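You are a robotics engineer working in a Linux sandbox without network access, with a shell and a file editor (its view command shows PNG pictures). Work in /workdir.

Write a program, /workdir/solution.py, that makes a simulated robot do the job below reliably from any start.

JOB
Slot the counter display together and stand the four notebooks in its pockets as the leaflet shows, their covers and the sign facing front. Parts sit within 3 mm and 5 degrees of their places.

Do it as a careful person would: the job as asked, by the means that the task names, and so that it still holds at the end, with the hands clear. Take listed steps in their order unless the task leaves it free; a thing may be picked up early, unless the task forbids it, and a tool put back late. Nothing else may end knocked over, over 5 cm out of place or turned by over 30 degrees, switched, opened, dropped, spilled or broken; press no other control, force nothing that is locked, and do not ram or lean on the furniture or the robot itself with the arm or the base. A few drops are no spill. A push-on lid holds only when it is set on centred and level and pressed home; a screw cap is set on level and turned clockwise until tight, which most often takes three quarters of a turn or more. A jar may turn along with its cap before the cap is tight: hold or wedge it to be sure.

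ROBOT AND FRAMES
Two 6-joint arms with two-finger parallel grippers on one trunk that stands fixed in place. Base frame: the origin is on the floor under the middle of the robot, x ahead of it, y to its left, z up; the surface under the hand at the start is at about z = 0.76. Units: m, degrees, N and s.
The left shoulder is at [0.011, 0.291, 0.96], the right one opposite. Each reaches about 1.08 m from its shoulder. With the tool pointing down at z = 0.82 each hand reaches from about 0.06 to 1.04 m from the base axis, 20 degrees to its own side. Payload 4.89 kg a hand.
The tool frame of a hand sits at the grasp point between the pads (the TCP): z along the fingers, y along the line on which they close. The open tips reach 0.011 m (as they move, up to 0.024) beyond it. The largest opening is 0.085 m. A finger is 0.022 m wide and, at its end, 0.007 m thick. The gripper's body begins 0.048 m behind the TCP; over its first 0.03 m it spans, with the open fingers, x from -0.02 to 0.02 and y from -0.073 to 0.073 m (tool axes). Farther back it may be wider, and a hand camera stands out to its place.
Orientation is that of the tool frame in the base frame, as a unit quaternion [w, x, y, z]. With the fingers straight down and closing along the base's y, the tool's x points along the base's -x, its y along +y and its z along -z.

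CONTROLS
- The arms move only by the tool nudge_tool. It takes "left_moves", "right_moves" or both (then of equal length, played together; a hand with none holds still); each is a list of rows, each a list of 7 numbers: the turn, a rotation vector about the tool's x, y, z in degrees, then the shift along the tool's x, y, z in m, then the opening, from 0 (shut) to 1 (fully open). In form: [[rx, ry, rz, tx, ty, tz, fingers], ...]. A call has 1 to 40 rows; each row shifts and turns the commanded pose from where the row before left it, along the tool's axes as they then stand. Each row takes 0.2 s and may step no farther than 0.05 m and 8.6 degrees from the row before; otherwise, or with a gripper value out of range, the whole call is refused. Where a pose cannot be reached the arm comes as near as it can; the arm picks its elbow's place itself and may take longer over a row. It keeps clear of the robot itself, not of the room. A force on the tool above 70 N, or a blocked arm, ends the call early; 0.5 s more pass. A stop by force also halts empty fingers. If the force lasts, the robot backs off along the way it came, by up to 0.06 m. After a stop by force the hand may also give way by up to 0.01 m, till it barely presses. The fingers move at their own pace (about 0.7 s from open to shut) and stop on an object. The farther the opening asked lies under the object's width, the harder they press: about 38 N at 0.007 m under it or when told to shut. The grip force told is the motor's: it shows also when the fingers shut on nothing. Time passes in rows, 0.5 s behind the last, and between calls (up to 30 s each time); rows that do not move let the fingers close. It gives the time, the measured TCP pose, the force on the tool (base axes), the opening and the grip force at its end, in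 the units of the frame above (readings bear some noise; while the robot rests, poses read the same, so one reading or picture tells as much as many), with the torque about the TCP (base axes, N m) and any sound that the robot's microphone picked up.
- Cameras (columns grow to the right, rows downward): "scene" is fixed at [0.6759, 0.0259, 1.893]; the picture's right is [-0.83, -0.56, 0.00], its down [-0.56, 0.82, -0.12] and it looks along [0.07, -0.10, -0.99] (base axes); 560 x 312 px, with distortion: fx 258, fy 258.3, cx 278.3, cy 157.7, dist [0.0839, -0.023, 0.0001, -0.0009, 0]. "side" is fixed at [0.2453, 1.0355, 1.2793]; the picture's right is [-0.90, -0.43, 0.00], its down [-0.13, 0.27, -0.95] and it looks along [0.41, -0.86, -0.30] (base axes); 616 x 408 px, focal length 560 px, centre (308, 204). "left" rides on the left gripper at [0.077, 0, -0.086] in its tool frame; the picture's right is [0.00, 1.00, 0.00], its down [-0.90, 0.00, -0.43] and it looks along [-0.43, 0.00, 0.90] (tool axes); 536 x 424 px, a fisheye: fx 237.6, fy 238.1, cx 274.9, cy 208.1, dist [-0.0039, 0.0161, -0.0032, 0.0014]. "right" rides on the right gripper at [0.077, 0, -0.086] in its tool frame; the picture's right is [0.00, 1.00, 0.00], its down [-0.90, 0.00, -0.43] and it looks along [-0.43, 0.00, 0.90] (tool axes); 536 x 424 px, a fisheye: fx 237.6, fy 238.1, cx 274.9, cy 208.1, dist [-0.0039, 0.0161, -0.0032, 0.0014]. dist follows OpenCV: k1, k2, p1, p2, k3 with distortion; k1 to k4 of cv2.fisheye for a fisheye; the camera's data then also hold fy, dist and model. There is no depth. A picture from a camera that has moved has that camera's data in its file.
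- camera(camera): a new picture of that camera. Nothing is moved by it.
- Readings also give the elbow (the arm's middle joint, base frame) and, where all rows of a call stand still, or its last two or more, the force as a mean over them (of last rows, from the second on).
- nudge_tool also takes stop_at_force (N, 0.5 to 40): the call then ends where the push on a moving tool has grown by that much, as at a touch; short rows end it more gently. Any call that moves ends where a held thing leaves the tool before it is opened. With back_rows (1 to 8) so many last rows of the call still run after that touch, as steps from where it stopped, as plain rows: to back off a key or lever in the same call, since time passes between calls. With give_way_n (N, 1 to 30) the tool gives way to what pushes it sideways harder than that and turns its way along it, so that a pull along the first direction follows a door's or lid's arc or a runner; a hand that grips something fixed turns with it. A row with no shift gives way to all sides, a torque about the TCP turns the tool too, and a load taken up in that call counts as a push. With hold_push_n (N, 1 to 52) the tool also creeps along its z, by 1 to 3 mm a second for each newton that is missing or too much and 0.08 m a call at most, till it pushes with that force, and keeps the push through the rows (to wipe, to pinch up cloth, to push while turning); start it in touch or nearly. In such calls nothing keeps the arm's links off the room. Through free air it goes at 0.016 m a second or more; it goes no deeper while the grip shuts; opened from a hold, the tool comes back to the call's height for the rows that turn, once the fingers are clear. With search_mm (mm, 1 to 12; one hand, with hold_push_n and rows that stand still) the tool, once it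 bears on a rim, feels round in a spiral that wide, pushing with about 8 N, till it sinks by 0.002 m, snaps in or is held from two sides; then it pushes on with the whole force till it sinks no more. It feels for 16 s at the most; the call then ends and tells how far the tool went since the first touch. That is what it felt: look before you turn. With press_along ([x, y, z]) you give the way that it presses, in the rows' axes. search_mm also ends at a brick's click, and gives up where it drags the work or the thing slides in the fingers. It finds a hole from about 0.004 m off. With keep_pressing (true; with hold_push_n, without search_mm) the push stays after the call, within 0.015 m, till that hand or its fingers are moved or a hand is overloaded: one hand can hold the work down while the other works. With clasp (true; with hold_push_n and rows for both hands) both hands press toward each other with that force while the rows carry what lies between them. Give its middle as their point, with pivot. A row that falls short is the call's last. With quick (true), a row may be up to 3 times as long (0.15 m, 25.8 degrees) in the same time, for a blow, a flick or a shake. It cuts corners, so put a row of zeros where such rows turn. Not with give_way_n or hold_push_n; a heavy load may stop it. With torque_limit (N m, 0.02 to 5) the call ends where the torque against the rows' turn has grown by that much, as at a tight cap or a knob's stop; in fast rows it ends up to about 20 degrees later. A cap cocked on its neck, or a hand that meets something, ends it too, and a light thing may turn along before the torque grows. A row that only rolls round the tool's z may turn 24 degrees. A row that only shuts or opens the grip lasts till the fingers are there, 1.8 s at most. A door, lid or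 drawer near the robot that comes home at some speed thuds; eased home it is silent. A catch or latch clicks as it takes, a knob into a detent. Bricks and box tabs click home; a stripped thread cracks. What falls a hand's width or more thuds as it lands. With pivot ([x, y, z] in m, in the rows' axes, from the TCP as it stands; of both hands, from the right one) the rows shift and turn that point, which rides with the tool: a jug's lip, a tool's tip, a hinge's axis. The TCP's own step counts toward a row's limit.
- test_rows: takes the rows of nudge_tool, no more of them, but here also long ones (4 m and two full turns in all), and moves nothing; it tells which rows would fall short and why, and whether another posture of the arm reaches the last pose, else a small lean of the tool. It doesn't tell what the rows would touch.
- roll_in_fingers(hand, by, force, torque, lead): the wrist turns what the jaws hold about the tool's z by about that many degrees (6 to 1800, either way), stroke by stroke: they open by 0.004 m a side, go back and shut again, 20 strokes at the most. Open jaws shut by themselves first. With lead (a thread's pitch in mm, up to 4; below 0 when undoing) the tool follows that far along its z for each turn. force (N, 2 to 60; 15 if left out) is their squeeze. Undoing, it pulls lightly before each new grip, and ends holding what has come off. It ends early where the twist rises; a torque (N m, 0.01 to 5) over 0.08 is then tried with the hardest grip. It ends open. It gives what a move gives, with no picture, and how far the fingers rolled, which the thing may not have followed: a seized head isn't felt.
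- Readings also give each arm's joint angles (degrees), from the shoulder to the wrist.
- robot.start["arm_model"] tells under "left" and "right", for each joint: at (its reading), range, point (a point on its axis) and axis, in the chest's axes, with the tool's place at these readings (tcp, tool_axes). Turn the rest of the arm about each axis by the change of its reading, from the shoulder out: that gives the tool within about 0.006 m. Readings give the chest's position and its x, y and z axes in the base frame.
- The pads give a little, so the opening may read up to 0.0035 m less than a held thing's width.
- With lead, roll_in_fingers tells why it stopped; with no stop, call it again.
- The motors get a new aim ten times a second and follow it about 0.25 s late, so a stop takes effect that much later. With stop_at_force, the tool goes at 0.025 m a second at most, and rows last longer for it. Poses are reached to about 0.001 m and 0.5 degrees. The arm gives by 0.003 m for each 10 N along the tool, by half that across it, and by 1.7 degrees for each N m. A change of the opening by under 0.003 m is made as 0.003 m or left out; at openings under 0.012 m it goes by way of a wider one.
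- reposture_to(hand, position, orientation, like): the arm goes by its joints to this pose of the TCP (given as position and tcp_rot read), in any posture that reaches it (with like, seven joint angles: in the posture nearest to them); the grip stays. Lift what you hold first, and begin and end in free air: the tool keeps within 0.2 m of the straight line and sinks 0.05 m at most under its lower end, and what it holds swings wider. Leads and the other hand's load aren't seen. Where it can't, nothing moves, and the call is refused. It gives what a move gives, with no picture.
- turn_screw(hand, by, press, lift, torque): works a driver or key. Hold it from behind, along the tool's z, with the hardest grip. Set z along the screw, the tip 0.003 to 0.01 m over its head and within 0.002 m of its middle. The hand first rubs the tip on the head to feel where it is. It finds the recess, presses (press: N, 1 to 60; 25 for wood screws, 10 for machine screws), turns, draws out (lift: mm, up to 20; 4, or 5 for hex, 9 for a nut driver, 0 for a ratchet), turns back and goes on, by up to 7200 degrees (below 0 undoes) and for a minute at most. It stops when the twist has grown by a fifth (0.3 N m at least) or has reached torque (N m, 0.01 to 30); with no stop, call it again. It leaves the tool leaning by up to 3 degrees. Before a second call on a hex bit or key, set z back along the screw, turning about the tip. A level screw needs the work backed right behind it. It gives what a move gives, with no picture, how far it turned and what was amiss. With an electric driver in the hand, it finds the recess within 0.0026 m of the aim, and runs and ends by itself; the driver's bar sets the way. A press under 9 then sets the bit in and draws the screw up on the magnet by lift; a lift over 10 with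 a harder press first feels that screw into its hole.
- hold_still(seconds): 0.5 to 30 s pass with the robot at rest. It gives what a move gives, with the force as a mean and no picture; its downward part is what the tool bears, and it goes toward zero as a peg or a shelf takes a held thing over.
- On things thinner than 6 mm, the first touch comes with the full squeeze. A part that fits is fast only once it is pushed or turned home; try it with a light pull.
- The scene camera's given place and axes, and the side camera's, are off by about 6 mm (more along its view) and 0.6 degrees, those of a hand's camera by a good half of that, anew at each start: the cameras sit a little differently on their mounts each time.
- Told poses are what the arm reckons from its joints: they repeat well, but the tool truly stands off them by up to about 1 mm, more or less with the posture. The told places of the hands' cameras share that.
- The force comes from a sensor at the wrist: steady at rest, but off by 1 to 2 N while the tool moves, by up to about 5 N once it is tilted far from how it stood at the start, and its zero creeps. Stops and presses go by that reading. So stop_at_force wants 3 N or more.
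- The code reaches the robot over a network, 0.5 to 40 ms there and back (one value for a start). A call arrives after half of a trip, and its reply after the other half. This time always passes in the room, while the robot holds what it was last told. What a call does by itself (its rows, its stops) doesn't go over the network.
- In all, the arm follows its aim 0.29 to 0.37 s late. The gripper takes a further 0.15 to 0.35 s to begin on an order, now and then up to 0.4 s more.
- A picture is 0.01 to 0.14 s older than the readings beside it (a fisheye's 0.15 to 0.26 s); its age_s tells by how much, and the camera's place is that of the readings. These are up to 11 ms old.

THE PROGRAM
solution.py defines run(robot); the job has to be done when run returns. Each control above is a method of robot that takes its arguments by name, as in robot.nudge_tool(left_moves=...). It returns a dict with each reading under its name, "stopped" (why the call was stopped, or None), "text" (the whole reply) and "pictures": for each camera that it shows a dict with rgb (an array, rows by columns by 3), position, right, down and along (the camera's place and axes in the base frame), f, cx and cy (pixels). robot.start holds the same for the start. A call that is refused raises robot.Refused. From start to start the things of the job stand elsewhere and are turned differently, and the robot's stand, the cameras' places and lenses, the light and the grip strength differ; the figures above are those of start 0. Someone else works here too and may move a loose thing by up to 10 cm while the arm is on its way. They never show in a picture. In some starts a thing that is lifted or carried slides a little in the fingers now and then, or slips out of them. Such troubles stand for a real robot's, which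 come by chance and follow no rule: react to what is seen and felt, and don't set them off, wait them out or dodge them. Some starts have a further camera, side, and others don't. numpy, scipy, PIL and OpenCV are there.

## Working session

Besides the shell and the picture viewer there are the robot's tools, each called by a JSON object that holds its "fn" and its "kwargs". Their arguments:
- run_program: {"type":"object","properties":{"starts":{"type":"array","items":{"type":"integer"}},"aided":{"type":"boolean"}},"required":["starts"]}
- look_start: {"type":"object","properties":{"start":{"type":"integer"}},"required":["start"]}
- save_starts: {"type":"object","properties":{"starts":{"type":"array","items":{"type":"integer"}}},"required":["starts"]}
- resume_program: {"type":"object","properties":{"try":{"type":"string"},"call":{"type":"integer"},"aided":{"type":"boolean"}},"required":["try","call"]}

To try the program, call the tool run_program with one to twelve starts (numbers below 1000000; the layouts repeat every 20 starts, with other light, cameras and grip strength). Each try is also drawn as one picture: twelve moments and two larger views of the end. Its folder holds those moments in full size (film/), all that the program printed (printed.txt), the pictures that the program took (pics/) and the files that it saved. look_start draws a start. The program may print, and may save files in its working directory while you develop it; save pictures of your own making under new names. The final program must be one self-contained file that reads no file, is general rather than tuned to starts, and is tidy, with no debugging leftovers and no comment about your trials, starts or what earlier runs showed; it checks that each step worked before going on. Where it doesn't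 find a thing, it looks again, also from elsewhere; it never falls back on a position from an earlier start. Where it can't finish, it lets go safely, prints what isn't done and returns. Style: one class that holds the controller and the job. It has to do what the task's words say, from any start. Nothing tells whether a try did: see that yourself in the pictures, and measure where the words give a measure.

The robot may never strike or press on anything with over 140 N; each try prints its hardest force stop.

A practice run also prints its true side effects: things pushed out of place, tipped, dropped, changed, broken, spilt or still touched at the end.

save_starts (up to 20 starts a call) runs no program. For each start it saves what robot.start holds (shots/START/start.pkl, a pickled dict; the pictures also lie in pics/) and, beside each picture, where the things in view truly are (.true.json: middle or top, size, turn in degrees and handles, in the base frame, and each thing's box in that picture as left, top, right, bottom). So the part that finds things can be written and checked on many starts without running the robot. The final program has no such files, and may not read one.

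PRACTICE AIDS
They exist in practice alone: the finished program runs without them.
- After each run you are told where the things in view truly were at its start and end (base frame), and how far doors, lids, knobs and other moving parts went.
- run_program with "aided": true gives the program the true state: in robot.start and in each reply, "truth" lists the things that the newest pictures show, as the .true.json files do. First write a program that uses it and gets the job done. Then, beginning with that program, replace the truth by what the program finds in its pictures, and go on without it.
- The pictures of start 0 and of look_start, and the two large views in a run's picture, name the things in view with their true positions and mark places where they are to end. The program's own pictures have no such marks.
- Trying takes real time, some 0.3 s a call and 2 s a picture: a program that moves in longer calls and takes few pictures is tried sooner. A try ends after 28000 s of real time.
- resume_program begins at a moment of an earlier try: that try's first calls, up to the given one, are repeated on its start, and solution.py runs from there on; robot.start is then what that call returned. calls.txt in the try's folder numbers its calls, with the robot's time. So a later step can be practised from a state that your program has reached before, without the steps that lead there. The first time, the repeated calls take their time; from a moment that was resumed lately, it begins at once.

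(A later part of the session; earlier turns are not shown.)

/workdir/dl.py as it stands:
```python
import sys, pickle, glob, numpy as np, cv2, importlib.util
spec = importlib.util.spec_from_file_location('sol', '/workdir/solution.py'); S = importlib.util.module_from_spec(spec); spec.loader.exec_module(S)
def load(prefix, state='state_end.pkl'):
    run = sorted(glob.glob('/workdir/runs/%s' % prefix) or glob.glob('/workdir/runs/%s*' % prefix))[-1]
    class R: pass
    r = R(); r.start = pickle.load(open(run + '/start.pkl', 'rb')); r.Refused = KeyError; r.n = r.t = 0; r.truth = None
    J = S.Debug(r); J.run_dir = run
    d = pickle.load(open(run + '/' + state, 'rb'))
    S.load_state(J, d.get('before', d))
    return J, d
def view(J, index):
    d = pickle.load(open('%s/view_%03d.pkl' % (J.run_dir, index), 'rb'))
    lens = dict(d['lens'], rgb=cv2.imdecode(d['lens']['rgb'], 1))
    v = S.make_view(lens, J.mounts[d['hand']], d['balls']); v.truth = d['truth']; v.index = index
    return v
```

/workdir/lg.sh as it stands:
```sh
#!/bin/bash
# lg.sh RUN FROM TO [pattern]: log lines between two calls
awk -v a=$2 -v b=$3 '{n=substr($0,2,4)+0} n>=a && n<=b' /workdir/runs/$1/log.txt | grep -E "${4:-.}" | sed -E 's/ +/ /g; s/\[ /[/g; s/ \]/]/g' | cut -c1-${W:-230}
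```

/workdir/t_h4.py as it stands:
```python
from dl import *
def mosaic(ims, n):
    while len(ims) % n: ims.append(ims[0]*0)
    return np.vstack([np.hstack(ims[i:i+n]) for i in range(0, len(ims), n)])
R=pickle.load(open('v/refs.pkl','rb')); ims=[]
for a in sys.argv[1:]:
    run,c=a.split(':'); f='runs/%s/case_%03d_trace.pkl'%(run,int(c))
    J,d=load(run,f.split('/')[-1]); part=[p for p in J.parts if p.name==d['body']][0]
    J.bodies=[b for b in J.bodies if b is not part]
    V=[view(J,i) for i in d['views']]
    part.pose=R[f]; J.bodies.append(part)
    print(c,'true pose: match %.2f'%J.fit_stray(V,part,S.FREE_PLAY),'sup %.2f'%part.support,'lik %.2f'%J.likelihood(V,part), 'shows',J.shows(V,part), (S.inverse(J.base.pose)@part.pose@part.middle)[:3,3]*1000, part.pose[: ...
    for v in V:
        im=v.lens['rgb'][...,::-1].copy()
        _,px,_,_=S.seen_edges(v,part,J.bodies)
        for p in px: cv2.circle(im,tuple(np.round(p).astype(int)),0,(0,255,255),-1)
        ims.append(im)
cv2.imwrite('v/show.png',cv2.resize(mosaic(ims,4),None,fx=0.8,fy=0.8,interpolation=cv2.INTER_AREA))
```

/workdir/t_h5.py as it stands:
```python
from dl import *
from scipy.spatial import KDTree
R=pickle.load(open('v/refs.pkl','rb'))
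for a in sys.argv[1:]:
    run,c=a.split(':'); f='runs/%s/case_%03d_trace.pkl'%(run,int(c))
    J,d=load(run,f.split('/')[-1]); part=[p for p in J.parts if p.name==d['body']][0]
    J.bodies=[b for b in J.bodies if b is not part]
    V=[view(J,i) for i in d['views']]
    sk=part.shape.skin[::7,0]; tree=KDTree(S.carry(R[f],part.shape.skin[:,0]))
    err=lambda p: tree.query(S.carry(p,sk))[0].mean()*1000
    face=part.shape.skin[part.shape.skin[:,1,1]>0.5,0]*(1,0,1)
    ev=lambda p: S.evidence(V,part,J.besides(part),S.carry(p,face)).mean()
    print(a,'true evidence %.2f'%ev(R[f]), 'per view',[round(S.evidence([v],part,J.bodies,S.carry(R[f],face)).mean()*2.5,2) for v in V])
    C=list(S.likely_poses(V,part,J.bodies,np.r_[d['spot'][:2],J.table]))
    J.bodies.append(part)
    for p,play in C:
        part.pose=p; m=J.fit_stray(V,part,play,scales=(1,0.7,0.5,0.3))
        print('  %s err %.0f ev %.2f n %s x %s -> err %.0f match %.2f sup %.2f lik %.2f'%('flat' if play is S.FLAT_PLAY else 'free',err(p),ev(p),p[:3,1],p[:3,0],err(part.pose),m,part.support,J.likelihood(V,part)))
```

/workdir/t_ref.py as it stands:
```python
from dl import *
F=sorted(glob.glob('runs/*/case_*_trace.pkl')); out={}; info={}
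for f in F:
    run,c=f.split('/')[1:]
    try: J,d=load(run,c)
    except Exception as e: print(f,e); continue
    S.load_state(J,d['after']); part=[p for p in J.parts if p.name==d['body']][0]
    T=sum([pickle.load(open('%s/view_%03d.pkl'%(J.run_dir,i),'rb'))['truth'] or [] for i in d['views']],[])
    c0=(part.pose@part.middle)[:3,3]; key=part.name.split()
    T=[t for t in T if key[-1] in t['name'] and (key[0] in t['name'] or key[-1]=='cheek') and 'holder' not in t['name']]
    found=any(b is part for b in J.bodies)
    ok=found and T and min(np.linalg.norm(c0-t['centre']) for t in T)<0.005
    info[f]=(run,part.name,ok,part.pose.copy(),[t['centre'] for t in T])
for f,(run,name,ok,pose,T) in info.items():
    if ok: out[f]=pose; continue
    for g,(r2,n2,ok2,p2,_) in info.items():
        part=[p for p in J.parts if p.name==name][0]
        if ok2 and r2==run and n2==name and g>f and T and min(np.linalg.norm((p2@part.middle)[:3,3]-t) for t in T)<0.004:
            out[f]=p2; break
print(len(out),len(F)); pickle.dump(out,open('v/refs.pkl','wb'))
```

```bash
cd /workdir && time python3 t_ref.py 2>&1 | tail -3; grep '!!!\|###\|missed\|send.*stop' runs/058_start147/log.txt | cut -c1-230 | tail -70
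```

```text
137 177
[779 2625s]   send left 13 {'stop_at_force': 8} err [ 0.38  1.6  -5.36] [-0.39 -0.07 -0.19] F [ 1.  -0.8  0.2] gap 0.0  []
[794 2670s] !!! hunt orange notebook True lead 5 at [ 629.79 -121.41  814.46] normal [-0.96 -0.26  0.04] up [-0.26  0.96  0.01] sup 0.58 vs truth [-38.21 -10.41  35.46] yaw -15.4 tilt 90 case 133
[802 2711s] missed gap 19.9
[802 2711s] !!! FAIL RuntimeError('the fingers missed the orange notebook')
[802 2711s] !!! LOST orange notebook RuntimeError('the fingers missed the orange notebook')
[815 2752s] !!! DROP sign hover 0.89 [ 27.16  44.87 297.2 ]
[817 2755s] !!! FAIL RuntimeError('the sign left the fingers')
[823 2775s] ### NUDGED green notebook [0.676, 0.066, 0.853] 0 -> [0.686, 0.066, 0.855] 7 ['right'] room 300 89
[823 2775s] ### NUDGED purple notebook [0.692, 0.067, 0.883] 0 -> [0.704, 0.066, 0.884] 8 ['right'] room 300 66
[823 2775s] ### NUDGED red notebook [0.675, 0.168, 0.853] 0 -> [0.685, 0.168, 0.855] 7 ['right'] room 300 102
[826 2782s] ### NUDGED green notebook [0.686, 0.066, 0.855] 7 -> [0.678, 0.066, 0.853] 2 ['right'] room 300 300
[826 2782s] ### NUDGED purple notebook [0.704, 0.066, 0.884] 8 -> [0.701, 0.066, 0.883] 7 ['right'] room 300 300
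[826 2782s] ### NUDGED red notebook [0.685, 0.168, 0.855] 7 -> [0.678, 0.168, 0.853] 2 ['right'] room 300 300
[829 2791s] ### NUDGED red notebook [0.678, 0.168, 0.853] 2 -> [0.684, 0.168, 0.854] 7 ['left'] room 95 300
[832 2798s] ### NUDGED green notebook [0.678, 0.066, 0.853] 2 -> [0.684, 0.065, 0.853] 6 ['left'] room 102 300
[833 2798s] !!! hunt sign False lead 40 at [ 728.24  162.6  1055.9 ] normal [ 1.    0.01 -0.01] up [0.01 0.   1.  ] sup 0.15 vs truth [-13.76   6.6  122.9 ] yaw 0.6 tilt 5 case 140
[845 2851s] !!! hunt sign True lead 171 at [748.71 154.51 896.31] normal [-1.   -0.01 -0.06] up [-0.06  0.03  1.  ] sup 0.48 vs truth [  6.71  -1.49 -36.69] yaw 0.4 tilt 5 case 143
[851 2889s] ### MOVED display base [0.7, 0.118, 0.785] -90.0 -> [0.703, 0.118, 0.791] -90.0
[851 2889s] ### NUDGED green notebook [0.684, 0.065, 0.853] 6 -> [0.695, 0.065, 0.86] 12 ['right'] room 300 100
[851 2889s] ### NUDGED purple notebook [0.701, 0.066, 0.883] 7 -> [0.716, 0.065, 0.887] 14 ['right'] room 300 73
[851 2889s] ### NUDGED red notebook [0.684, 0.168, 0.854] 7 -> [0.694, 0.168, 0.86] 13 ['right'] room 300 103
[853 2894s] ### NUDGED green notebook [0.695, 0.065, 0.86] 12 -> [0.672, 0.065, 0.853] 4 ['right'] room 300 300
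[853 2894s] ### NUDGED purple notebook [0.716, 0.065, 0.887] 14 -> [0.687, 0.065, 0.883] 5 ['right'] room 300 300
[853 2894s] ### NUDGED red notebook [0.694, 0.168, 0.86] 13 -> [0.671, 0.168, 0.853] 3 ['right'] room 300 300
[855 2901s] ### MOVED display base [0.703, 0.118, 0.791] -90.0 -> [0.7, 0.118, 0.785] -90.0
[857 2907s] ### MOVED display base [0.7, 0.118, 0.785] -90.0 -> [0.674, 0.139, 0.799] -65.0
[857 2907s] ### NUDGED green notebook [0.672, 0.065, 0.853] 4 -> [0.649, 0.071, 0.854] 26 ['left'] room 107 300
[857 2907s] ### NUDGED purple notebook [0.687, 0.065, 0.883] 5 -> [0.655, 0.07, 0.887] 26 ['left'] room 101 300
[857 2907s] ### NUDGED red notebook [0.671, 0.168, 0.853] 3 -> [0.606, 0.164, 0.854] 26 ['left'] room 109 300
[859 2912s] ### NUDGED green notebook [0.649, 0.071, 0.854] 26 -> [0.653, 0.073, 0.853] 25 ['left'] room 104 300
[859 2912s] ### NUDGED purple notebook [0.655, 0.07, 0.887] 26 -> [0.658, 0.072, 0.885] 26 ['left'] room 95 300
[859 2912s] ### NUDGED red notebook [0.606, 0.164, 0.854] 26 -> [0.609, 0.165, 0.853] 25 ['left'] room 105 300
[859 2912s]   send left 7 {} err [-16.37  -2.71 -11.87] [-1.55  0.45  2.19] F [-1.6 -0.8  3.9] gap 85.3 stopped in row 7 (left hand): the arm was blocked; the commanded pose is now the measured one []
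[859 2912s] !!! FAIL RuntimeError('the left hand was stopped on its way: stopped in row 7 (left hand): the arm was blocked; the commanded pose is now the measured one')
[860 2913s]   send left 15 {} err [-166.6 -205.9   97.4] [ -0.93 -30.02   1.39] F [-0.5  0.1 -0.9] gap 85.2 stopped in row 1 (left hand): the held thing left the tool; the commanded pose is now the measured one []
[860 2913s] !!! FAIL RuntimeError('the left hand was stopped on its way: stopped in row 1 (left hand): the held thing left the tool; the commanded pose is now the measured one')
[861 2917s] ### NUDGED green notebook [0.653, 0.073, 0.853] 25 -> [0.692, 0.091, 0.853] 6 ['left'] room 300 300
[861 2917s] ### NUDGED purple notebook [0.658, 0.072, 0.885] 26 -> [0.708, 0.096, 0.883] 8 ['left'] room 300 300
[861 2917s] ### NUDGED red notebook [0.609, 0.165, 0.853] 25 -> [0.648, 0.184, 0.853] 6 ['left'] room 300 300
[863 2925s] ### MOVED display base [0.677, 0.141, 0.796] -65.0 -> [0.684, 0.144, 0.785] -64.0
[873 2951s] ### MOVED display base [0.684, 0.144, 0.785] -64.0 -> [0.675, 0.14, 0.799] -64.0
[873 2951s] ### NUDGED green notebook [0.692, 0.091, 0.853] 6 -> [0.651, 0.072, 0.855] 25 ['left'] room 107 300
[873 2951s] ### NUDGED purple notebook [0.708, 0.096, 0.883] 8 -> [0.657, 0.072, 0.887] 25 ['left'] room 101 300
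[873 2951s] ### NUDGED red notebook [0.648, 0.184, 0.853] 6 -> [0.607, 0.164, 0.854] 25 ['left'] room 108 300
[875 2955s] ### NUDGED purple notebook [0.657, 0.072, 0.887] 25 -> [0.66, 0.073, 0.886] 25 ['left'] room 96 300
[875 2955s]   send left 7 {} err [-15.55  -0.91 -12.45] [-1.16 -0.16  1.86] F [-1.8  1.7  4.3] gap 85.3 stopped in row 7 (left hand): the force on the tool passed its limit at 74 N (the readings are from after the  []
[875 2955s] !!! FAIL RuntimeError('the left hand was stopped on its way: stopped in row 7 (left hand): the force on the tool passed its limit at 74 N (the readings are from after the stop); the commanded pose is now the measured o
[876 2956s] ### MOVED display base [0.677, 0.141, 0.797] -64.0 -> [0.68, 0.142, 0.793] -64.0
[876 2956s] ### NUDGED green notebook [0.651, 0.072, 0.855] 25 -> [0.661, 0.076, 0.854] 19 ['left'] room 133 300
[876 2956s] ### NUDGED purple notebook [0.66, 0.073, 0.886] 25 -> [0.67, 0.078, 0.885] 20 ['left'] room 124 300
[876 2956s] ### NUDGED red notebook [0.607, 0.164, 0.854] 25 -> [0.617, 0.169, 0.854] 19 ['left'] room 124 300
[876 2956s]   send left 15 {} err [-151.8 -152.1   83.8] [ -2.08 -25.43   1.62] F [-0.1 -1.  -2.1] gap 85.2 stopped in row 4 (left hand): the held thing left the tool; the commanded pose is now the measured one []
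[876 2956s] !!! FAIL RuntimeError('the left hand was stopped on its way: stopped in row 4 (left hand): the held thing left the tool; the commanded pose is now the measured one')
[877 2960s] ### NUDGED green notebook [0.661, 0.076, 0.854] 19 -> [0.691, 0.09, 0.853] 4 ['left'] room 300 300
[877 2960s] ### NUDGED purple notebook [0.67, 0.078, 0.885] 20 -> [0.707, 0.095, 0.883] 5 ['left'] room 300 300
[877 2960s] ### NUDGED red notebook [0.617, 0.169, 0.854] 19 -> [0.646, 0.183, 0.853] 4 ['left'] room 300 300
[878 2966s] ### MOVED display base [0.68, 0.142, 0.793] -64.0 -> [0.684, 0.145, 0.785] -64.0
[885 2985s] ### MOVED display base [0.684, 0.145, 0.785] -64.0 -> [0.675, 0.14, 0.799] -64.0
[885 2985s] ### NUDGED green notebook [0.691, 0.09, 0.853] 4 -> [0.652, 0.071, 0.855] 26 ['left'] room 107 300
[885 2985s] ### NUDGED purple notebook [0.707, 0.095, 0.883] 5 -> [0.658, 0.072, 0.888] 25 ['left'] room 101 300
[885 2985s] ### NUDGED red notebook [0.646, 0.183, 0.853] 4 -> [0.607, 0.164, 0.854] 26 ['left'] room 109 300
[887 2990s] ### NUDGED green notebook [0.652, 0.071, 0.855] 26 -> [0.655, 0.072, 0.854] 25 ['left'] room 106 300
[887 2990s] ### NUDGED purple notebook [0.658, 0.072, 0.888] 25 -> [0.661, 0.073, 0.886] 25 ['left'] room 97 300
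[887 2990s] ### NUDGED red notebook [0.607, 0.164, 0.854] 26 -> [0.61, 0.165, 0.853] 24 ['left'] room 105 300
[888 2991s]   send left 9 {} err [26.26 -0.71 -6.91] [ -0.85 -10.16   1.78] F [-2.2  1.8  5.3] gap 85.3 stopped in row 3 (left hand): the force on the tool passed its limit at 76 N (the readings are from after the  []
[888 2991s] !!! FAIL RuntimeError('the left hand was stopped on its way: stopped in row 3 (left hand): the force on the tool passed its limit at 76 N (the readings are from after the stop); the commanded pose is now the measured o
[888 2991s] !!! LOST sign RuntimeError('the left hand was stopped on its way: stopped in row 3 (left hand): the force on the tool passed its limit at 76 N (the readings are from after the stop); the commanded pose is now the measu
[889 2994s] ### NUDGED green notebook [0.655, 0.072, 0.854] 25 -> [0.692, 0.09, 0.853] 4 ['left'] room 300 300
[889 2994s] ### NUDGED purple notebook [0.661, 0.073, 0.886] 25 -> [0.708, 0.096, 0.883] 6 ['left'] room 300 300
[889 2994s] ### NUDGED red notebook [0.61, 0.165, 0.853] 24 -> [0.647, 0.183, 0.853] 4 ['left'] room 300 300
real	5m55.646s
user	5m42.795s
sys	0m0.814s
```

```bash
cd /workdir && grep -n 'missed\|take \|sight\|hunt\|tip_up\|send.*stop_at_force.: 6\|=== MOVE' runs/058_start147/log.txt | cut -c1-330 | sed -n '/orange/,$p' | head -60
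```

```text
227:[575 1769s] === MOVE orange notebook to base right x 0 z 0 lean -30 flip 1 cost 0.55
233:[589 1806s] === MOVE orange notebook to base right x 0 z 0 lean -30 flip 1 cost 0.54
236:[600 1836s] !!! hunt orange notebook True lead 117 at [ 666.13 -110.91  777.53] normal [-0.31 -0.09  0.95] up [-0.27  0.96  0.  ] sup 0.92 vs truth [ 0.13  1.09 -0.47] yaw 0.5 tilt 90 case 100
240:[611 1885s] !!! hunt orange notebook True lead 1 at [ 666.36 -111.5   776.9 ] normal [-0.31 -0.08  0.95] up [-0.26  0.96 -0.  ] sup 0.93 vs truth [ 0.36  0.5  -1.1 ] yaw 0.4 tilt 90 case 104
241:[611 1885s] !!! tip_up right along [0.96 0.27 0.  ] cost 3.38 final False stop z [ 0.  0. -1.] y [-0.27  0.96  0.  ] push z [ 0.03 -0.35 -0.94] y [ 0.27 -0.9   0.34]
252:[632 2006s] take right faces F [ 1.7  3.9 11. ] [ 0.7 -0.1 -1.4]
253:[635 2020s] sight True orange notebook [0.21 0.8  0.62] [-0.01  0.03  1.36] match 0.72 sup 0.70 vs truth [ 0.06  1.11 -0.75] yaw 0.5 tilt 90 case 105
254:[637 2026s]   send right 20 {'stop_at_force': 6} err [-0.36  0.39 -4.58] [-0.03 -0.06  0.14] F [ 0.5 -1.6  1.5] gap 19.9 stopped in row 19 (right hand): the force on the tool changed by as much as was asked; the commanded pose now  []
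255:[638 2029s] missed gap 19.9
256:[638 2029s] !!! FAIL RuntimeError('the fingers missed the orange notebook')
257:[638 2029s] === MOVE orange notebook to base left x 0 z -19 lean 75 flip 1 cost 5.71
263:[654 2079s] !!! hunt orange notebook True lead 37 at [ 668.69 -111.87  777.66] normal [-0.3  -0.08  0.95] up [-0.29  0.96 -0.01] sup 0.93 vs truth [ 0.69  0.13 -1.34] yaw -0.1 tilt 90 case 109
264:[654 2079s] !!! tip_up right along [0.96 0.29 0.  ] cost 3.39 final False stop z [ 0.  0. -1.] y [-0.29  0.96  0.  ] push z [ 0.04 -0.35 -0.94] y [ 0.3  -0.89  0.34]
276:[676 2198s] take right faces F [ 2.8  3.2 12.9] [ 0.2 -1.1 -1.3]
277:[680 2221s] sight True orange notebook [-0.04  2.1   0.21] [0.5  0.   1.27] match 0.66 sup 0.65 vs truth [ 0.63  0.7  -0.23] yaw 0.9 tilt 90 case 110
278:[682 2227s]   send right 20 {'stop_at_force': 6} err [-0.16  0.31 -4.12] [-0.19 -0.01 -0.06] F [ 0.6 -1.6  1.5] gap 19.9 stopped in row 20 (right hand): the force on the tool changed by as much as was asked; the commanded pose now  []
279:[683 2230s] missed gap 19.9
280:[683 2230s] !!! FAIL RuntimeError('the fingers missed the orange notebook')
281:[683 2230s] === MOVE orange notebook to base left x 0 z -19 lean 75 flip 1 cost 5.68
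286:[695 2271s] !!! hunt orange notebook True lead 3 at [ 630.41 -122.45  814.05] normal [-0.96 -0.27  0.05] up [-0.27  0.96  0.01] sup 0.58 vs truth [-37.59 -10.45  35.05] yaw -14.0 tilt 90 case 114
287:[695 2271s] take left faces F [-1.7  0.1 -2.2] [ 0.9 -0.4 -1.1]
288:[699 2304s] sight False orange notebook [ 0. -0. -0.] [ 0.  0. -0.] match 0.19 sup 0.00 vs truth [-37.59 -10.45  35.05] yaw -14.0 tilt 90 case 115
289:[704 2315s] missed gap 19.9
290:[704 2315s] !!! FAIL RuntimeError('the fingers missed the orange notebook')
291:[704 2315s] === MOVE orange notebook to base left x 0 z -4 lean 60 flip 1 cost 1.60
295:[720 2359s] !!! hunt orange notebook False lead 2 at [ 630.41 -122.45  814.05] normal [-0.96 -0.27  0.05] up [-0.27  0.96  0.01] sup 0.55 vs truth [-37.59 -10.45  35.05] yaw -14.0 tilt 90 case 119
299:[733 2411s] !!! hunt orange notebook True lead 190 at [ 669.91 -112.08  776.65] normal [-0.31 -0.08  0.95] up [-0.26  0.97 -0.01] sup 0.91 vs truth [ 1.91 -0.08 -2.35] yaw 0.3 tilt 90 case 123
304:[748 2470s] !!! hunt orange notebook True lead 1 at [ 669.07 -112.05  777.41] normal [-0.31 -0.08  0.95] up [-0.27  0.96 -0.  ] sup 0.93 vs truth [ 1.07 -0.05 -1.59] yaw 0.5 tilt 90 case 128
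305:[748 2470s] !!! tip_up right along [0.96 0.27 0.  ] cost 3.34 final False stop z [ 0.  0. -1.] y [-0.27  0.96  0.  ] push z [ 0.03 -0.35 -0.94] y [ 0.27 -0.9   0.34]
317:[772 2596s] take right faces F [ 3.5  1.3 10.6] [ 0.  -0.3 -0.8]
318:[775 2611s] sight True orange notebook [-0.79  0.1   0.14] [-0.3  -0.12  2.78] match 0.70 sup 0.64 vs truth [1.15 1.16 0.08] yaw -1.0 tilt 90 case 129
319:[777 2617s]   send right 20 {'stop_at_force': 6} err [ 0.17 -0.63 -3.5 ] [-0.07 -0.12 -0.01] F [ 0.3 -1.7  1.5] gap 19.9 stopped in row 20 (right hand): the force on the tool changed by as much as was asked; the commanded pose now  []
320:[778 2620s] missed gap 19.9
321:[778 2620s] !!! FAIL RuntimeError('the fingers missed the orange notebook')
322:[778 2620s] === MOVE orange notebook to base left x -6 z -47 lean 75 flip 1 cost 5.74
327:[794 2670s] !!! hunt orange notebook True lead 5 at [ 629.79 -121.41  814.46] normal [-0.96 -0.26  0.04] up [-0.26  0.96  0.01] sup 0.58 vs truth [-38.21 -10.41  35.46] yaw -15.4 tilt 90 case 133
328:[794 2670s] take left faces F [-2.4  0.4 -2.4] [ 0.  -0.1 -0.8]
329:[797 2700s] sight False orange notebook [-0.  0. -0.] [-0. -0.  0.] match 0.18 sup 0.20 vs truth [-38.21 -10.41  35.46] yaw -15.4 tilt 90 case 134
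330:[802 2711s] missed gap 19.9
331:[802 2711s] !!! FAIL RuntimeError('the fingers missed the orange notebook')
332:[802 2711s] !!! LOST orange notebook RuntimeError('the fingers missed the orange notebook')
333:[805 2721s] === MOVE sign to base left x 0 z -47 lean 0 flip 1 cost 0.10
339:[817 2755s] === MOVE sign to base left x -10 z -36 lean 15 flip 0 cost 0.26
351:[833 2798s] !!! hunt sign False lead 40 at [ 728.24  162.6  1055.9 ] normal [ 1.    0.01 -0.01] up [0.01 0.   1.  ] sup 0.15 vs truth [-13.76   6.6  122.9 ] yaw 0.6 tilt 5 case 140
354:[845 2851s] !!! hunt sign True lead 171 at [748.71 154.51 896.31] normal [-1.   -0.01 -0.06] up [-0.06  0.03  1.  ] sup 0.48 vs truth [  6.71  -1.49 -36.69] yaw 0.4 tilt 5 case 143
374:[859 2912s] === MOVE sign to base left x 0 z 0 lean 0 flip 0 cost 0.09
377:[860 2913s] === MOVE sign to base left x 0 z 0 lean 0 flip 0 cost 0.09
391:[875 2955s] === MOVE sign to base left x 0 z 0 lean 0 flip 0 cost 0.09
398:[876 2956s] === MOVE sign to base left x 0 z 0 lean 0 flip 0 cost 0.09
```

```bash
cd /workdir && grep -B4 'missed gap' runs/05[0-8]*/log.txt runs/04*/log.txt | grep 'send\|missed\|sight' | cut -c1-300 | tail -70
```

```text
runs/051_start117/log.txt-[417 1384s]   send left 4 {} err [0.9  3.15 3.65] [ 0.22 -0.02 -0.09] F [ 0.9  0.9 -1. ] gap 20.0  []
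runs/051_start117/log.txt-[421 1414s] sight True purple notebook [-1.06  0.62 -6.67] [-1.66 -0.76 -0.91] match 0.58 sup 0.55 vs truth [-1.38  1.03 -6.58] yaw -0.6 tilt 15 case 5
runs/051_start117/log.txt-[423 1419s]   send left 14 {'stop_at_force': 6} err [-1.02 -0.24 -1.77] [-0.    0.21  0.09] F [2.  0.  0.1] gap 20.0 stopped in row 14 (left hand): the force on the tool changed by as much as was asked; the commanded pose now l []
runs/051_start117/log.txt:[424 1421s] missed gap 20.0
runs/051_start117/log.txt-[462 1580s] sight False purple notebook [-0. -0.  0.] [-0.  0. -0.] match 0.25 sup 0.31 vs truth [-53.34  24.17  67.07] yaw -0.4 tilt 90 case 10
runs/051_start117/log.txt:[467 1590s] missed gap 20.0
runs/055_start117/log.txt-[423 1400s] sight True purple notebook [ 4.02  5.95 25.47] [1.66 6.9  0.24] match 0.55 sup 0.64 vs truth [-10.52  -6.81 -25.96] yaw 0.0 tilt 3 case 5
runs/055_start117/log.txt-[426 1411s]   send right 3 {} err [ 0.1  -1.08 -0.18] [ 0.75 -0.2  -0.63] F [ 2.5 -0.8 -0.1] gap 15.2  []
runs/055_start117/log.txt:[428 1414s] missed gap 20.0
runs/058_start146/log.txt-[541 1599s] sight True orange notebook [-1.65 -1.21 -1.12] [ 0.01 -0.73  1.51] match 0.60 sup 0.74 vs truth [ 4.98 -2.23  5.26] yaw -1.6 tilt 90 case 90
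runs/058_start146/log.txt-[543 1603s]   send right 11 {'stop_at_force': 6} err [ 0.62 -0.7  -4.05] [-0.04 -0.55 -0.31] F [ 2.1 -0.2 -2.7] gap 20.5 stopped in row 11 (right hand): the force on the tool changed by as much as was asked; the commanded pose now  []
runs/058_start146/log.txt:[544 1605s] missed gap 20.5
runs/058_start147/log.txt-[635 2020s] sight True orange notebook [0.21 0.8  0.62] [-0.01  0.03  1.36] match 0.72 sup 0.70 vs truth [ 0.06  1.11 -0.75] yaw 0.5 tilt 90 case 105
runs/058_start147/log.txt-[637 2026s]   send right 20 {'stop_at_force': 6} err [-0.36  0.39 -4.58] [-0.03 -0.06  0.14] F [ 0.5 -1.6  1.5] gap 19.9 stopped in row 19 (right hand): the force on the tool changed by as much as was asked; the commanded pose now  []
runs/058_start147/log.txt:[638 2029s] missed gap 19.9
runs/058_start147/log.txt-[675 2197s]   send right 3 {} err [ 2.32  0.44 -1.09] [-0.06  0.62 -0.08] F [ 0.8 -1.5  1.1] gap 19.9  []
runs/058_start147/log.txt-[680 2221s] sight True orange notebook [-0.04  2.1   0.21] [0.5  0.   1.27] match 0.66 sup 0.65 vs truth [ 0.63  0.7  -0.23] yaw 0.9 tilt 90 case 110
runs/058_start147/log.txt-[682 2227s]   send right 20 {'stop_at_force': 6} err [-0.16  0.31 -4.12] [-0.19 -0.01 -0.06] F [ 0.6 -1.6  1.5] gap 19.9 stopped in row 20 (right hand): the force on the tool changed by as much as was asked; the commanded pose now  []
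runs/058_start147/log.txt:[683 2230s] missed gap 19.9
runs/058_start147/log.txt-[699 2304s] sight False orange notebook [ 0. -0. -0.] [ 0.  0. -0.] match 0.19 sup 0.00 vs truth [-37.59 -10.45  35.05] yaw -14.0 tilt 90 case 115
runs/058_start147/log.txt:[704 2315s] missed gap 19.9
runs/058_start147/log.txt-[775 2611s] sight True orange notebook [-0.79  0.1   0.14] [-0.3  -0.12  2.78] match 0.70 sup 0.64 vs truth [1.15 1.16 0.08] yaw -1.0 tilt 90 case 129
runs/058_start147/log.txt-[777 2617s]   send right 20 {'stop_at_force': 6} err [ 0.17 -0.63 -3.5 ] [-0.07 -0.12 -0.01] F [ 0.3 -1.7  1.5] gap 19.9 stopped in row 20 (right hand): the force on the tool changed by as much as was asked; the commanded pose now  []
runs/058_start147/log.txt:[778 2620s] missed gap 19.9
runs/058_start147/log.txt-[797 2700s] sight False orange notebook [-0.  0. -0.] [-0. -0.  0.] match 0.18 sup 0.20 vs truth [-38.21 -10.41  35.46] yaw -15.4 tilt 90 case 134
runs/058_start147/log.txt:[802 2711s] missed gap 19.9
runs/040_start42/log.txt-[704 2097s]   send right 4 {} err [ 6.78 -4.21  8.04] [0.66 1.47 0.4 ] F [  3.2 -14.7 -26.4] gap 0.0  []
runs/040_start42/log.txt-[705 2099s]   send right 3 {} err [-5.96  4.27 -8.44] [-0.08 -1.54 -0.01] F [ 0.  -1.1 -0.1] gap 20.0  []
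runs/040_start42/log.txt-[708 2111s] sight False orange notebook [-0.  0.  0.] [-0. -0. -0.] match 0.16 sup 0.37 vs truth [  2.99 -29.44  41.55] yaw 1.0 tilt 90 case 1
runs/040_start42/log.txt:[713 2122s] missed gap 20.0
runs/041_start42/log.txt-[708 2099s] sight False orange notebook [-0.  0.  0.] [-0.  0.  0.] match 0.17 sup 0.27 vs truth [-2.75 19.58 41.55] yaw 2.0 tilt 90 case 1
runs/041_start42/log.txt:[713 2111s] missed gap 20.0
runs/046_start114/log.txt-[504 1572s] sight True purple notebook [1.01 9.51 2.81] [1.96 4.09 0.58] match 0.58 sup 0.66 vs truth [-10.11  -4.8    1.05] yaw 0.2 tilt 6 case 93
runs/046_start114/log.txt-[506 1576s]   send left 8 {'stop_at_force': 6} err [ -0.37   0.21 -14.72] [-0.08  0.18 -0.15] F [1.5 0.1 2.4] gap 19.8 stopped in row 5 (left hand): the force on the tool changed by as much as was asked; the commanded pose now li []
runs/046_start114/log.txt:[507 1578s] missed gap 19.8
```

```bash
cd /workdir && python3 -c "
import pickle
R=pickle.load(open('v/refs.pkl','rb'))
print([k.split('/',1)[1] for k in R if '058' in k])
"; python3 t_h5.py 058_start147:114 058_start147:133; python3 t_h4.py 058_start147:114 058_start147:133
```

```text
['030_start40/case_058_trace.pkl', '030_start42/case_058_trace.pkl', '058_start142/case_017_trace.pkl', '058_start142/case_074_trace.pkl', '058_start142/case_077_trace.pkl', '058_start143/case_050_trace.pkl', '058_start143/case_054_trace.pkl', '058_start143/case_064_trace.pkl', '058_start143/case_075_trace.pkl', '058_start143/case_078_trace.pkl', '058_start143/case_082_trace.pkl', '058_start143/case_098_trace.pkl', '058_start144/case_020_trace.pkl', '058_start144/case_031_trace.pkl', '058_start144/case_045_trace.pkl', '058_start144/case_072_trace.pkl', '058_start145/case_028_trace.pkl', '058_start146/case_027_trace.pkl',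 '058_start146/case_031_trace.pkl', '058_start146/case_034_trace.pkl', '058_start146/case_037_trace.pkl', '058_start146/case_044_trace.pkl', '058_start146/case_063_trace.pkl', '058_start146/case_085_trace.pkl', '058_start146/case_089_trace.pkl', '058_start146/case_094_trace.pkl', '058_start147/case_021_trace.pkl', '058_start147/case_032_trace.pkl', '058_start147/case_036_trace.pkl', '058_start147/case_047_trace.pkl', '058_start147/case_049_trace.pkl', '058_start147/case_058_trace.pkl', '058_start147/case_063_trace.pkl', '058_start147/case_086_trace.pkl', '058_start147/case_100_trace.pkl', '058_start147/case_104_trace.pkl', '058_start147/case_109_trace.pkl', '058_start147/case_114_trace.pkl', '058_start147/case_119_trace.pkl', '058_start147/case_123_trace.pkl', '058_start147/case_128_trace.pkl']
058_start147:114 true evidence 0.30 per view [np.float64(-0.28), np.float64(0.18), np.float64(0.62), np.float64(0.68)]
  flat err 11 ev 0.13 n [0. 0. 1.] x [ 0.94  0.34 -0.  ] -> err 11 match 0.61 sup 0.58 lik 0.54
  flat err 13 ev 0.15 n [-0. -0.  1.] x [-0.96 -0.28 -0.  ] -> err 12 match 0.63 sup 0.59 lik 0.48
  flat err 13 ev 0.10 n [ 0.  0. -1.] x [0.99 0.17 0.  ] -> err 11 match 0.62 sup 0.57 lik 0.57
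  flat err 11 ev 0.12 n [ 0. -0. -1.] x [0.95 0.33 0.  ] -> err 11 match 0.61 sup 0.58 lik 0.57
  free err 35 ev 0.44 n [ 0.96  0.28 -0.05] x [ 0.06 -0.02  1.  ] -> err 41 match 0.48 sup 0.38 lik 0.38
  free err 37 ev 0.41 n [-0.97 -0.23 -0.03] x [-0.02 -0.05  1.  ] -> err 45 match 0.49 sup 0.32 lik 0.60
  free err 38 ev 0.48 n [-0.97 -0.26 -0.02] x [-0.08  0.21  0.97] -> err 38 match 0.46 sup 0.31 lik 0.39
  free err 38 ev 0.50 n [-0.97 -0.23 -0.06] x [ 0.07 -0.01 -1.  ] -> err 46 match 0.54 sup 0.49 lik 0.63
  free err 37 ev 0.49 n [0.96 0.29 0.03] x [ 0.02  0.02 -1.  ] -> err 47 match 0.53 sup 0.49 lik 0.46
  free err 38 ev 0.41 n [-0.97 -0.22 -0.05] x [-0.03 -0.07  1.  ] -> err 43 match 0.47 sup 0.32 lik 0.58
  free err 50 ev 0.37 n [-0.96 -0.26 -0.08] x [-0.18  0.35  0.92] -> err 39 match 0.46 sup 0.25 lik 0.25
  free err 57 ev 0.40 n [-0.95 -0.29 -0.1 ] x [-0.3   0.94  0.17] -> err 57 match 0.45 sup 0.30 lik 0.48
  free err 40 ev 0.13 n [-0.93 -0.27  0.23] x [0.22 0.08 0.97] -> err 33 match 0.51 sup 0.48 lik 0.59
  free err 42 ev 0.16 n [-0.93 -0.27  0.23] x [0.21 0.11 0.97] -> err 34 match 0.50 sup 0.50 lik 0.60
  free err 45 ev 0.15 n [-0.93 -0.27  0.23] x [0.15 0.29 0.94] -> err 33 match 0.51 sup 0.48 lik 0.59
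114 true pose: match 0.72 sup 0.94 lik 0.78 shows True [ -33.36 -229.98   19.1 ] [-0.31 -0.08  0.95]Traceback (most recent call last):
  File "/workdir/t_h5.py", line 9, in <module>
    sk=part.shape.skin[::7,0]; tree=KDTree(S.carry(R[f],part.shape.skin[:,0]))
                                                   ~^^^
KeyError: 'runs/058_start147/case_133_trace.pkl'
Traceback (most recent call last):
  File "/workdir/t_h4.py", line 11, in <module>
    part.pose=R[f]; J.bodies.append(part)
              ~^^^
KeyError: 'runs/058_start147/case_133_trace.pkl'
```

```bash
cd /workdir && python3 t_h4.py 058_start147:114 058_start147:119 058_start143:75
```

```text
114 true pose: match 0.72 sup 0.94 lik 0.78 shows True [ -33.36 -229.98   19.1 ] [-0.31 -0.08  0.95]
119 true pose: match 0.69 sup 0.89 lik 0.71 shows True [ -33.67 -230.21   19.19] [-0.31 -0.09  0.95]
75 true pose: match 0.60 sup 0.70 lik 0.44 shows True [   7.35 -246.87   73.93] [ 1.   -0.01  0.01]
```

View /workdir/v/show.png

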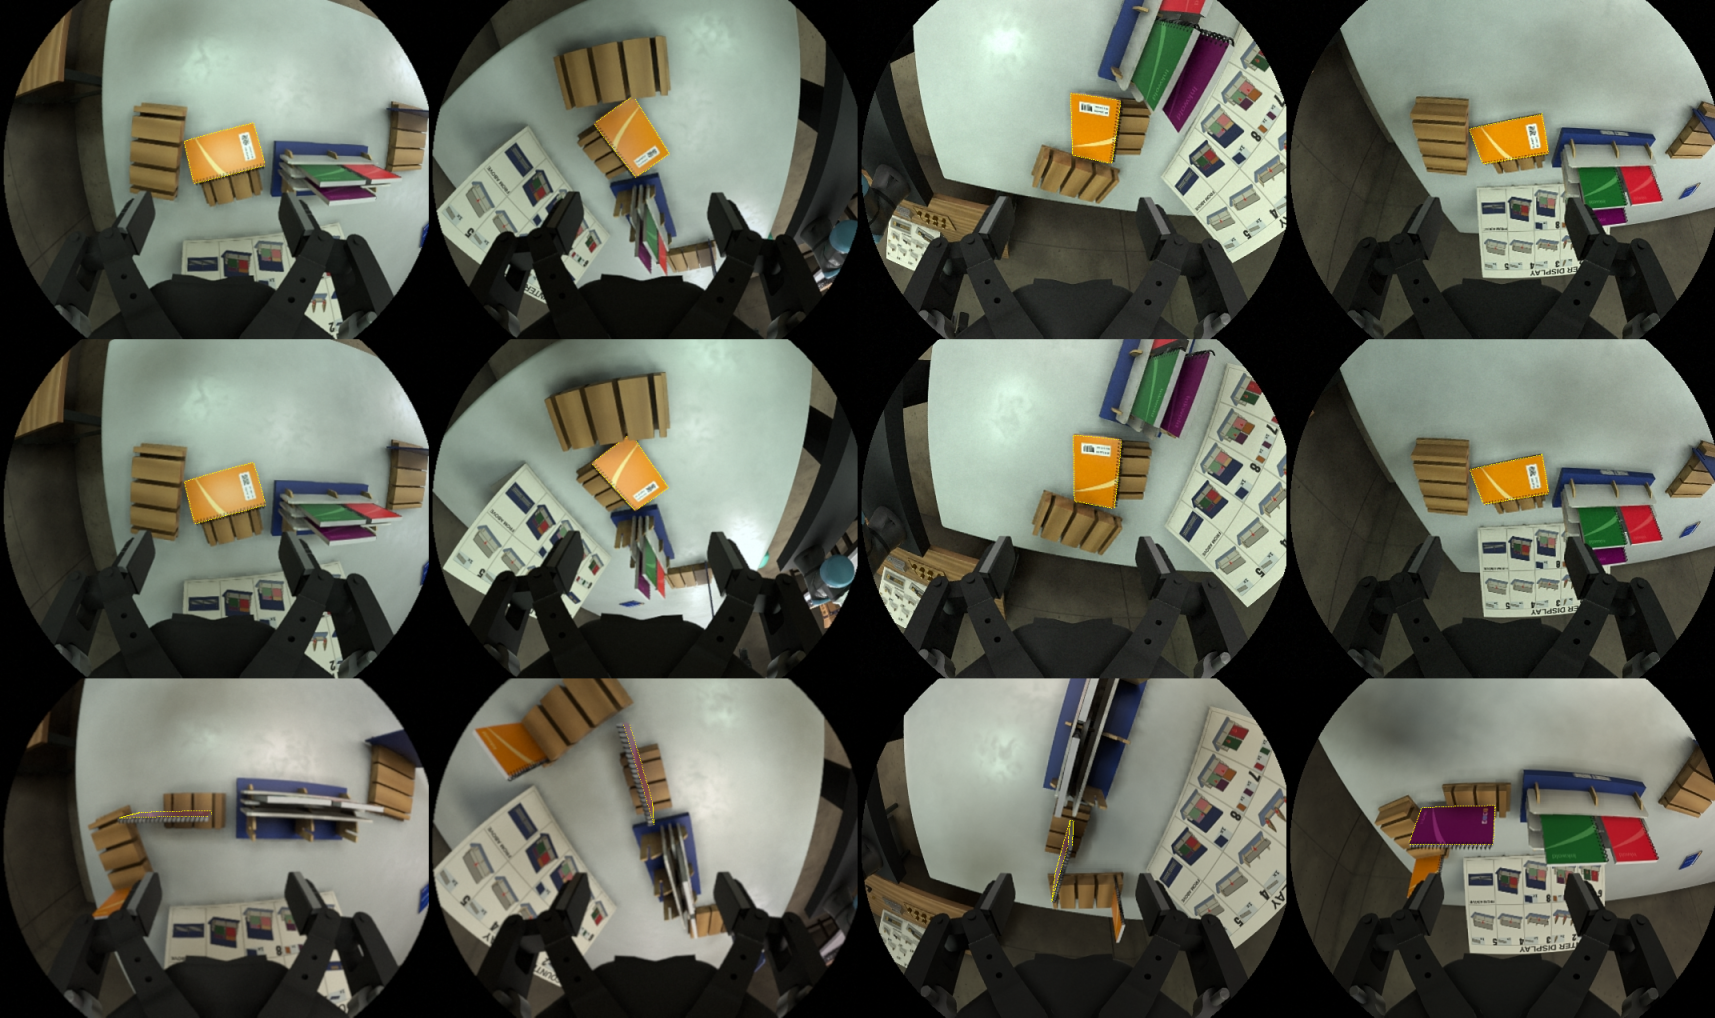

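```bash
cd /workdir && W=300 bash lg.sh 058_start146 140 260 | grep -v 'locate\|way ' | head -70
```

```text
[153 390s] !!! hunt low panel True lead 3 at [664.84 324.89 797.17] normal [0.99 0.08 0.08] up [-0.08 0. 1.] sup 0.65 vs truth [0.84 0.89 2.17] yaw -0.2 tilt 0 case 27
[153 390s] take left faces F [-1.1 -0.3 -0.2] [0.2 1. -0.2]
[157 416s] sight True low panel [-2.23 1.52 2.16] [2.1 1.42 0.34] match 0.74 sup 0.69 vs truth [2. 3.25 4.42] yaw 0.3 tilt 0 case 28
[160 422s] send left 3 {} err [-0.16 -0.74 0.13] [0.85 0.11 -0.07] F [-2.4 -0.9 0.5] gap 4.9 []
[160 422s] grip left x 20 z 0 lean 0 flip 0 gap 4.9 force 28.9 final True
[164 430s] draw_out False dF [0.2 0.7 -0.8]
[165 435s] send left 21 {} err [2.8 0.3 1.2] [0.11 -0.69 0.11] F [-0.1 -0.2 -1.4] gap 11.9 []
[173 458s] press [0. 0. -9.] [-9.03 -8.17] right -8.2 d [-0.05 0.16] F [0.5 0.4 -0.6] left -9.0 d [0.64 0.24] F [-1.4 -0.2 -0.7] 
[175 462s] !!! FAIL RuntimeError('the low panel does not sit right')
[175 462s] === MOVE low panel to base right x -20 z 0 lean 0 flip 1 cost 0.31
[189 501s] !!! hunt low panel False lead 213 at [717.27 19.79 807.66] normal [1. -0. -0.] up [0. -0. 1.] sup 0.29 vs truth [51.27 -304.21 12.66] yaw -5.2 tilt 0 case 31
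[201 552s] !!! hunt low panel True lead 101 at [665.62 327.88 799.49] normal [0.99 0.06 0.1] up [-0.1 0.09 0.99] sup 0.54 vs truth [-0.38 3.88 4.49] yaw -2.0 tilt 0 case 34
[201 552s] take left faces F [-1.7 -1.6 0.1] [0.6 0.3 0.4]
[204 580s] sight True low panel [-9.82 1.81 0.96] [-0.64 2.88 1.84] match 0.80 sup 0.88 vs truth [0.82 13.84 4.67] yaw 0.1 tilt 0 case 35
[207 586s] grip left x 20 z 0 lean 0 flip 0 gap 4.3 force 28.3 final True
[209 589s] send left 25 {'stop_at_force': 8} err [3.03 -4.75 62.04] [-0.14 0.24 -0.06] F [-0.9 -0.4 -1.] gap 0.0 stopped in row 8 (left hand): the held thing left the tool; the commanded pose is now the measured one []
[209 589s] !!! FAIL RuntimeError('the low panel left the fingers')
[209 589s] === MOVE low panel to base left x 20 z 0 lean 0 flip 0 cost 0.34
[222 630s] !!! hunt low panel True lead 15 at [669.37 323.56 796.91] normal [0.99 0.09 0.06] up [-0.06 0. 1.] sup 0.68 vs truth [0.37 -0.44 1.91] yaw -0.0 tilt 0 case 37
[222 630s] take left faces F [-1.1 -0.9 0.8] [0.7 -0.1 0.]
[225 661s] sight True low panel [-0.99 2. -0.48] [0.57 0.6 0.33] match 0.79 sup 0.75 vs truth [2.3 0.72 1.53] yaw 0.4 tilt 0 case 38
[228 666s] grip left x 20 z 0 lean 0 flip 0 gap 4.1 force 27.7 final True
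[230 674s] draw_out True dF [-0.5 0.3 -1.5]
[235 688s] hold low panel vs seat [5.07 -2.26 87.63] [-0.01 -6.63 -0.08] | in hand [4.87 0.13 -2.87] [-0.03 -6.81 0.02] | holder [2.39 0.8 0.68] [0.03 -0.06 0.18] sup 0.86 0.85 case 39
[238 692s] hold low panel vs seat [-0.04 -0.12 49.27] [0.09 0.15 -0.08] | in hand [0.08 0.07 -0.1] [-0.02 0.05 -0.02] | holder [-0.02 -0.12 0.23] [-0. 0.05 -0.02] sup 0.86 0.76 case 40
[239 695s] lower 4 vs seat [-0.54 -0.16 37.87] [0.1 0.15 0.09] dF [-0.5 -0.2 0.7]
[242 705s] send left 10 {'stop_at_force': 13} err [0.25 0.09 -3.47] [-0.02 -0.34 -0.1] F [-2.3 0.9 8.1] gap 4.1 []
[242 705s] lower 13 vs seat [0.36 -0.01 0.85] [0.1 -0.17 0.09] dF [-3. 3.2 7.1]
[244 711s] send left 13 {'stop_at_force': 4} err [-0.19 0.47 4.79] [-0.01 -0.17 -0.05] F [0.7 -0.7 -1.1] gap 11.9 []
[255 747s] send left 12 {'stop_at_force': 40} err [0.9 -1.12 -7.97] [0.6 0.05 -0.02] F [-0.2 -0.5 15.1] gap 0.0 []
[255 747s] send right 12 {'stop_at_force': 40} err [-1.4 0.72 -7.97] [0.36 -0.54 -0.16] F [-0.9 -2.1 14.4] gap 0.0 []
[255 747s] press [0. 0. -9.] [-0.85 -0.85] left -0.9 d [0.53 0.35] F [-0.2 -0.5 15.1] right -0.9 d [0.86 -0.37] F [-0.9 -2.1 14.4] 
[257 750s] === MOVE medium panel to base left x 20 z 3 lean 0 flip 0 cost 0.66
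```

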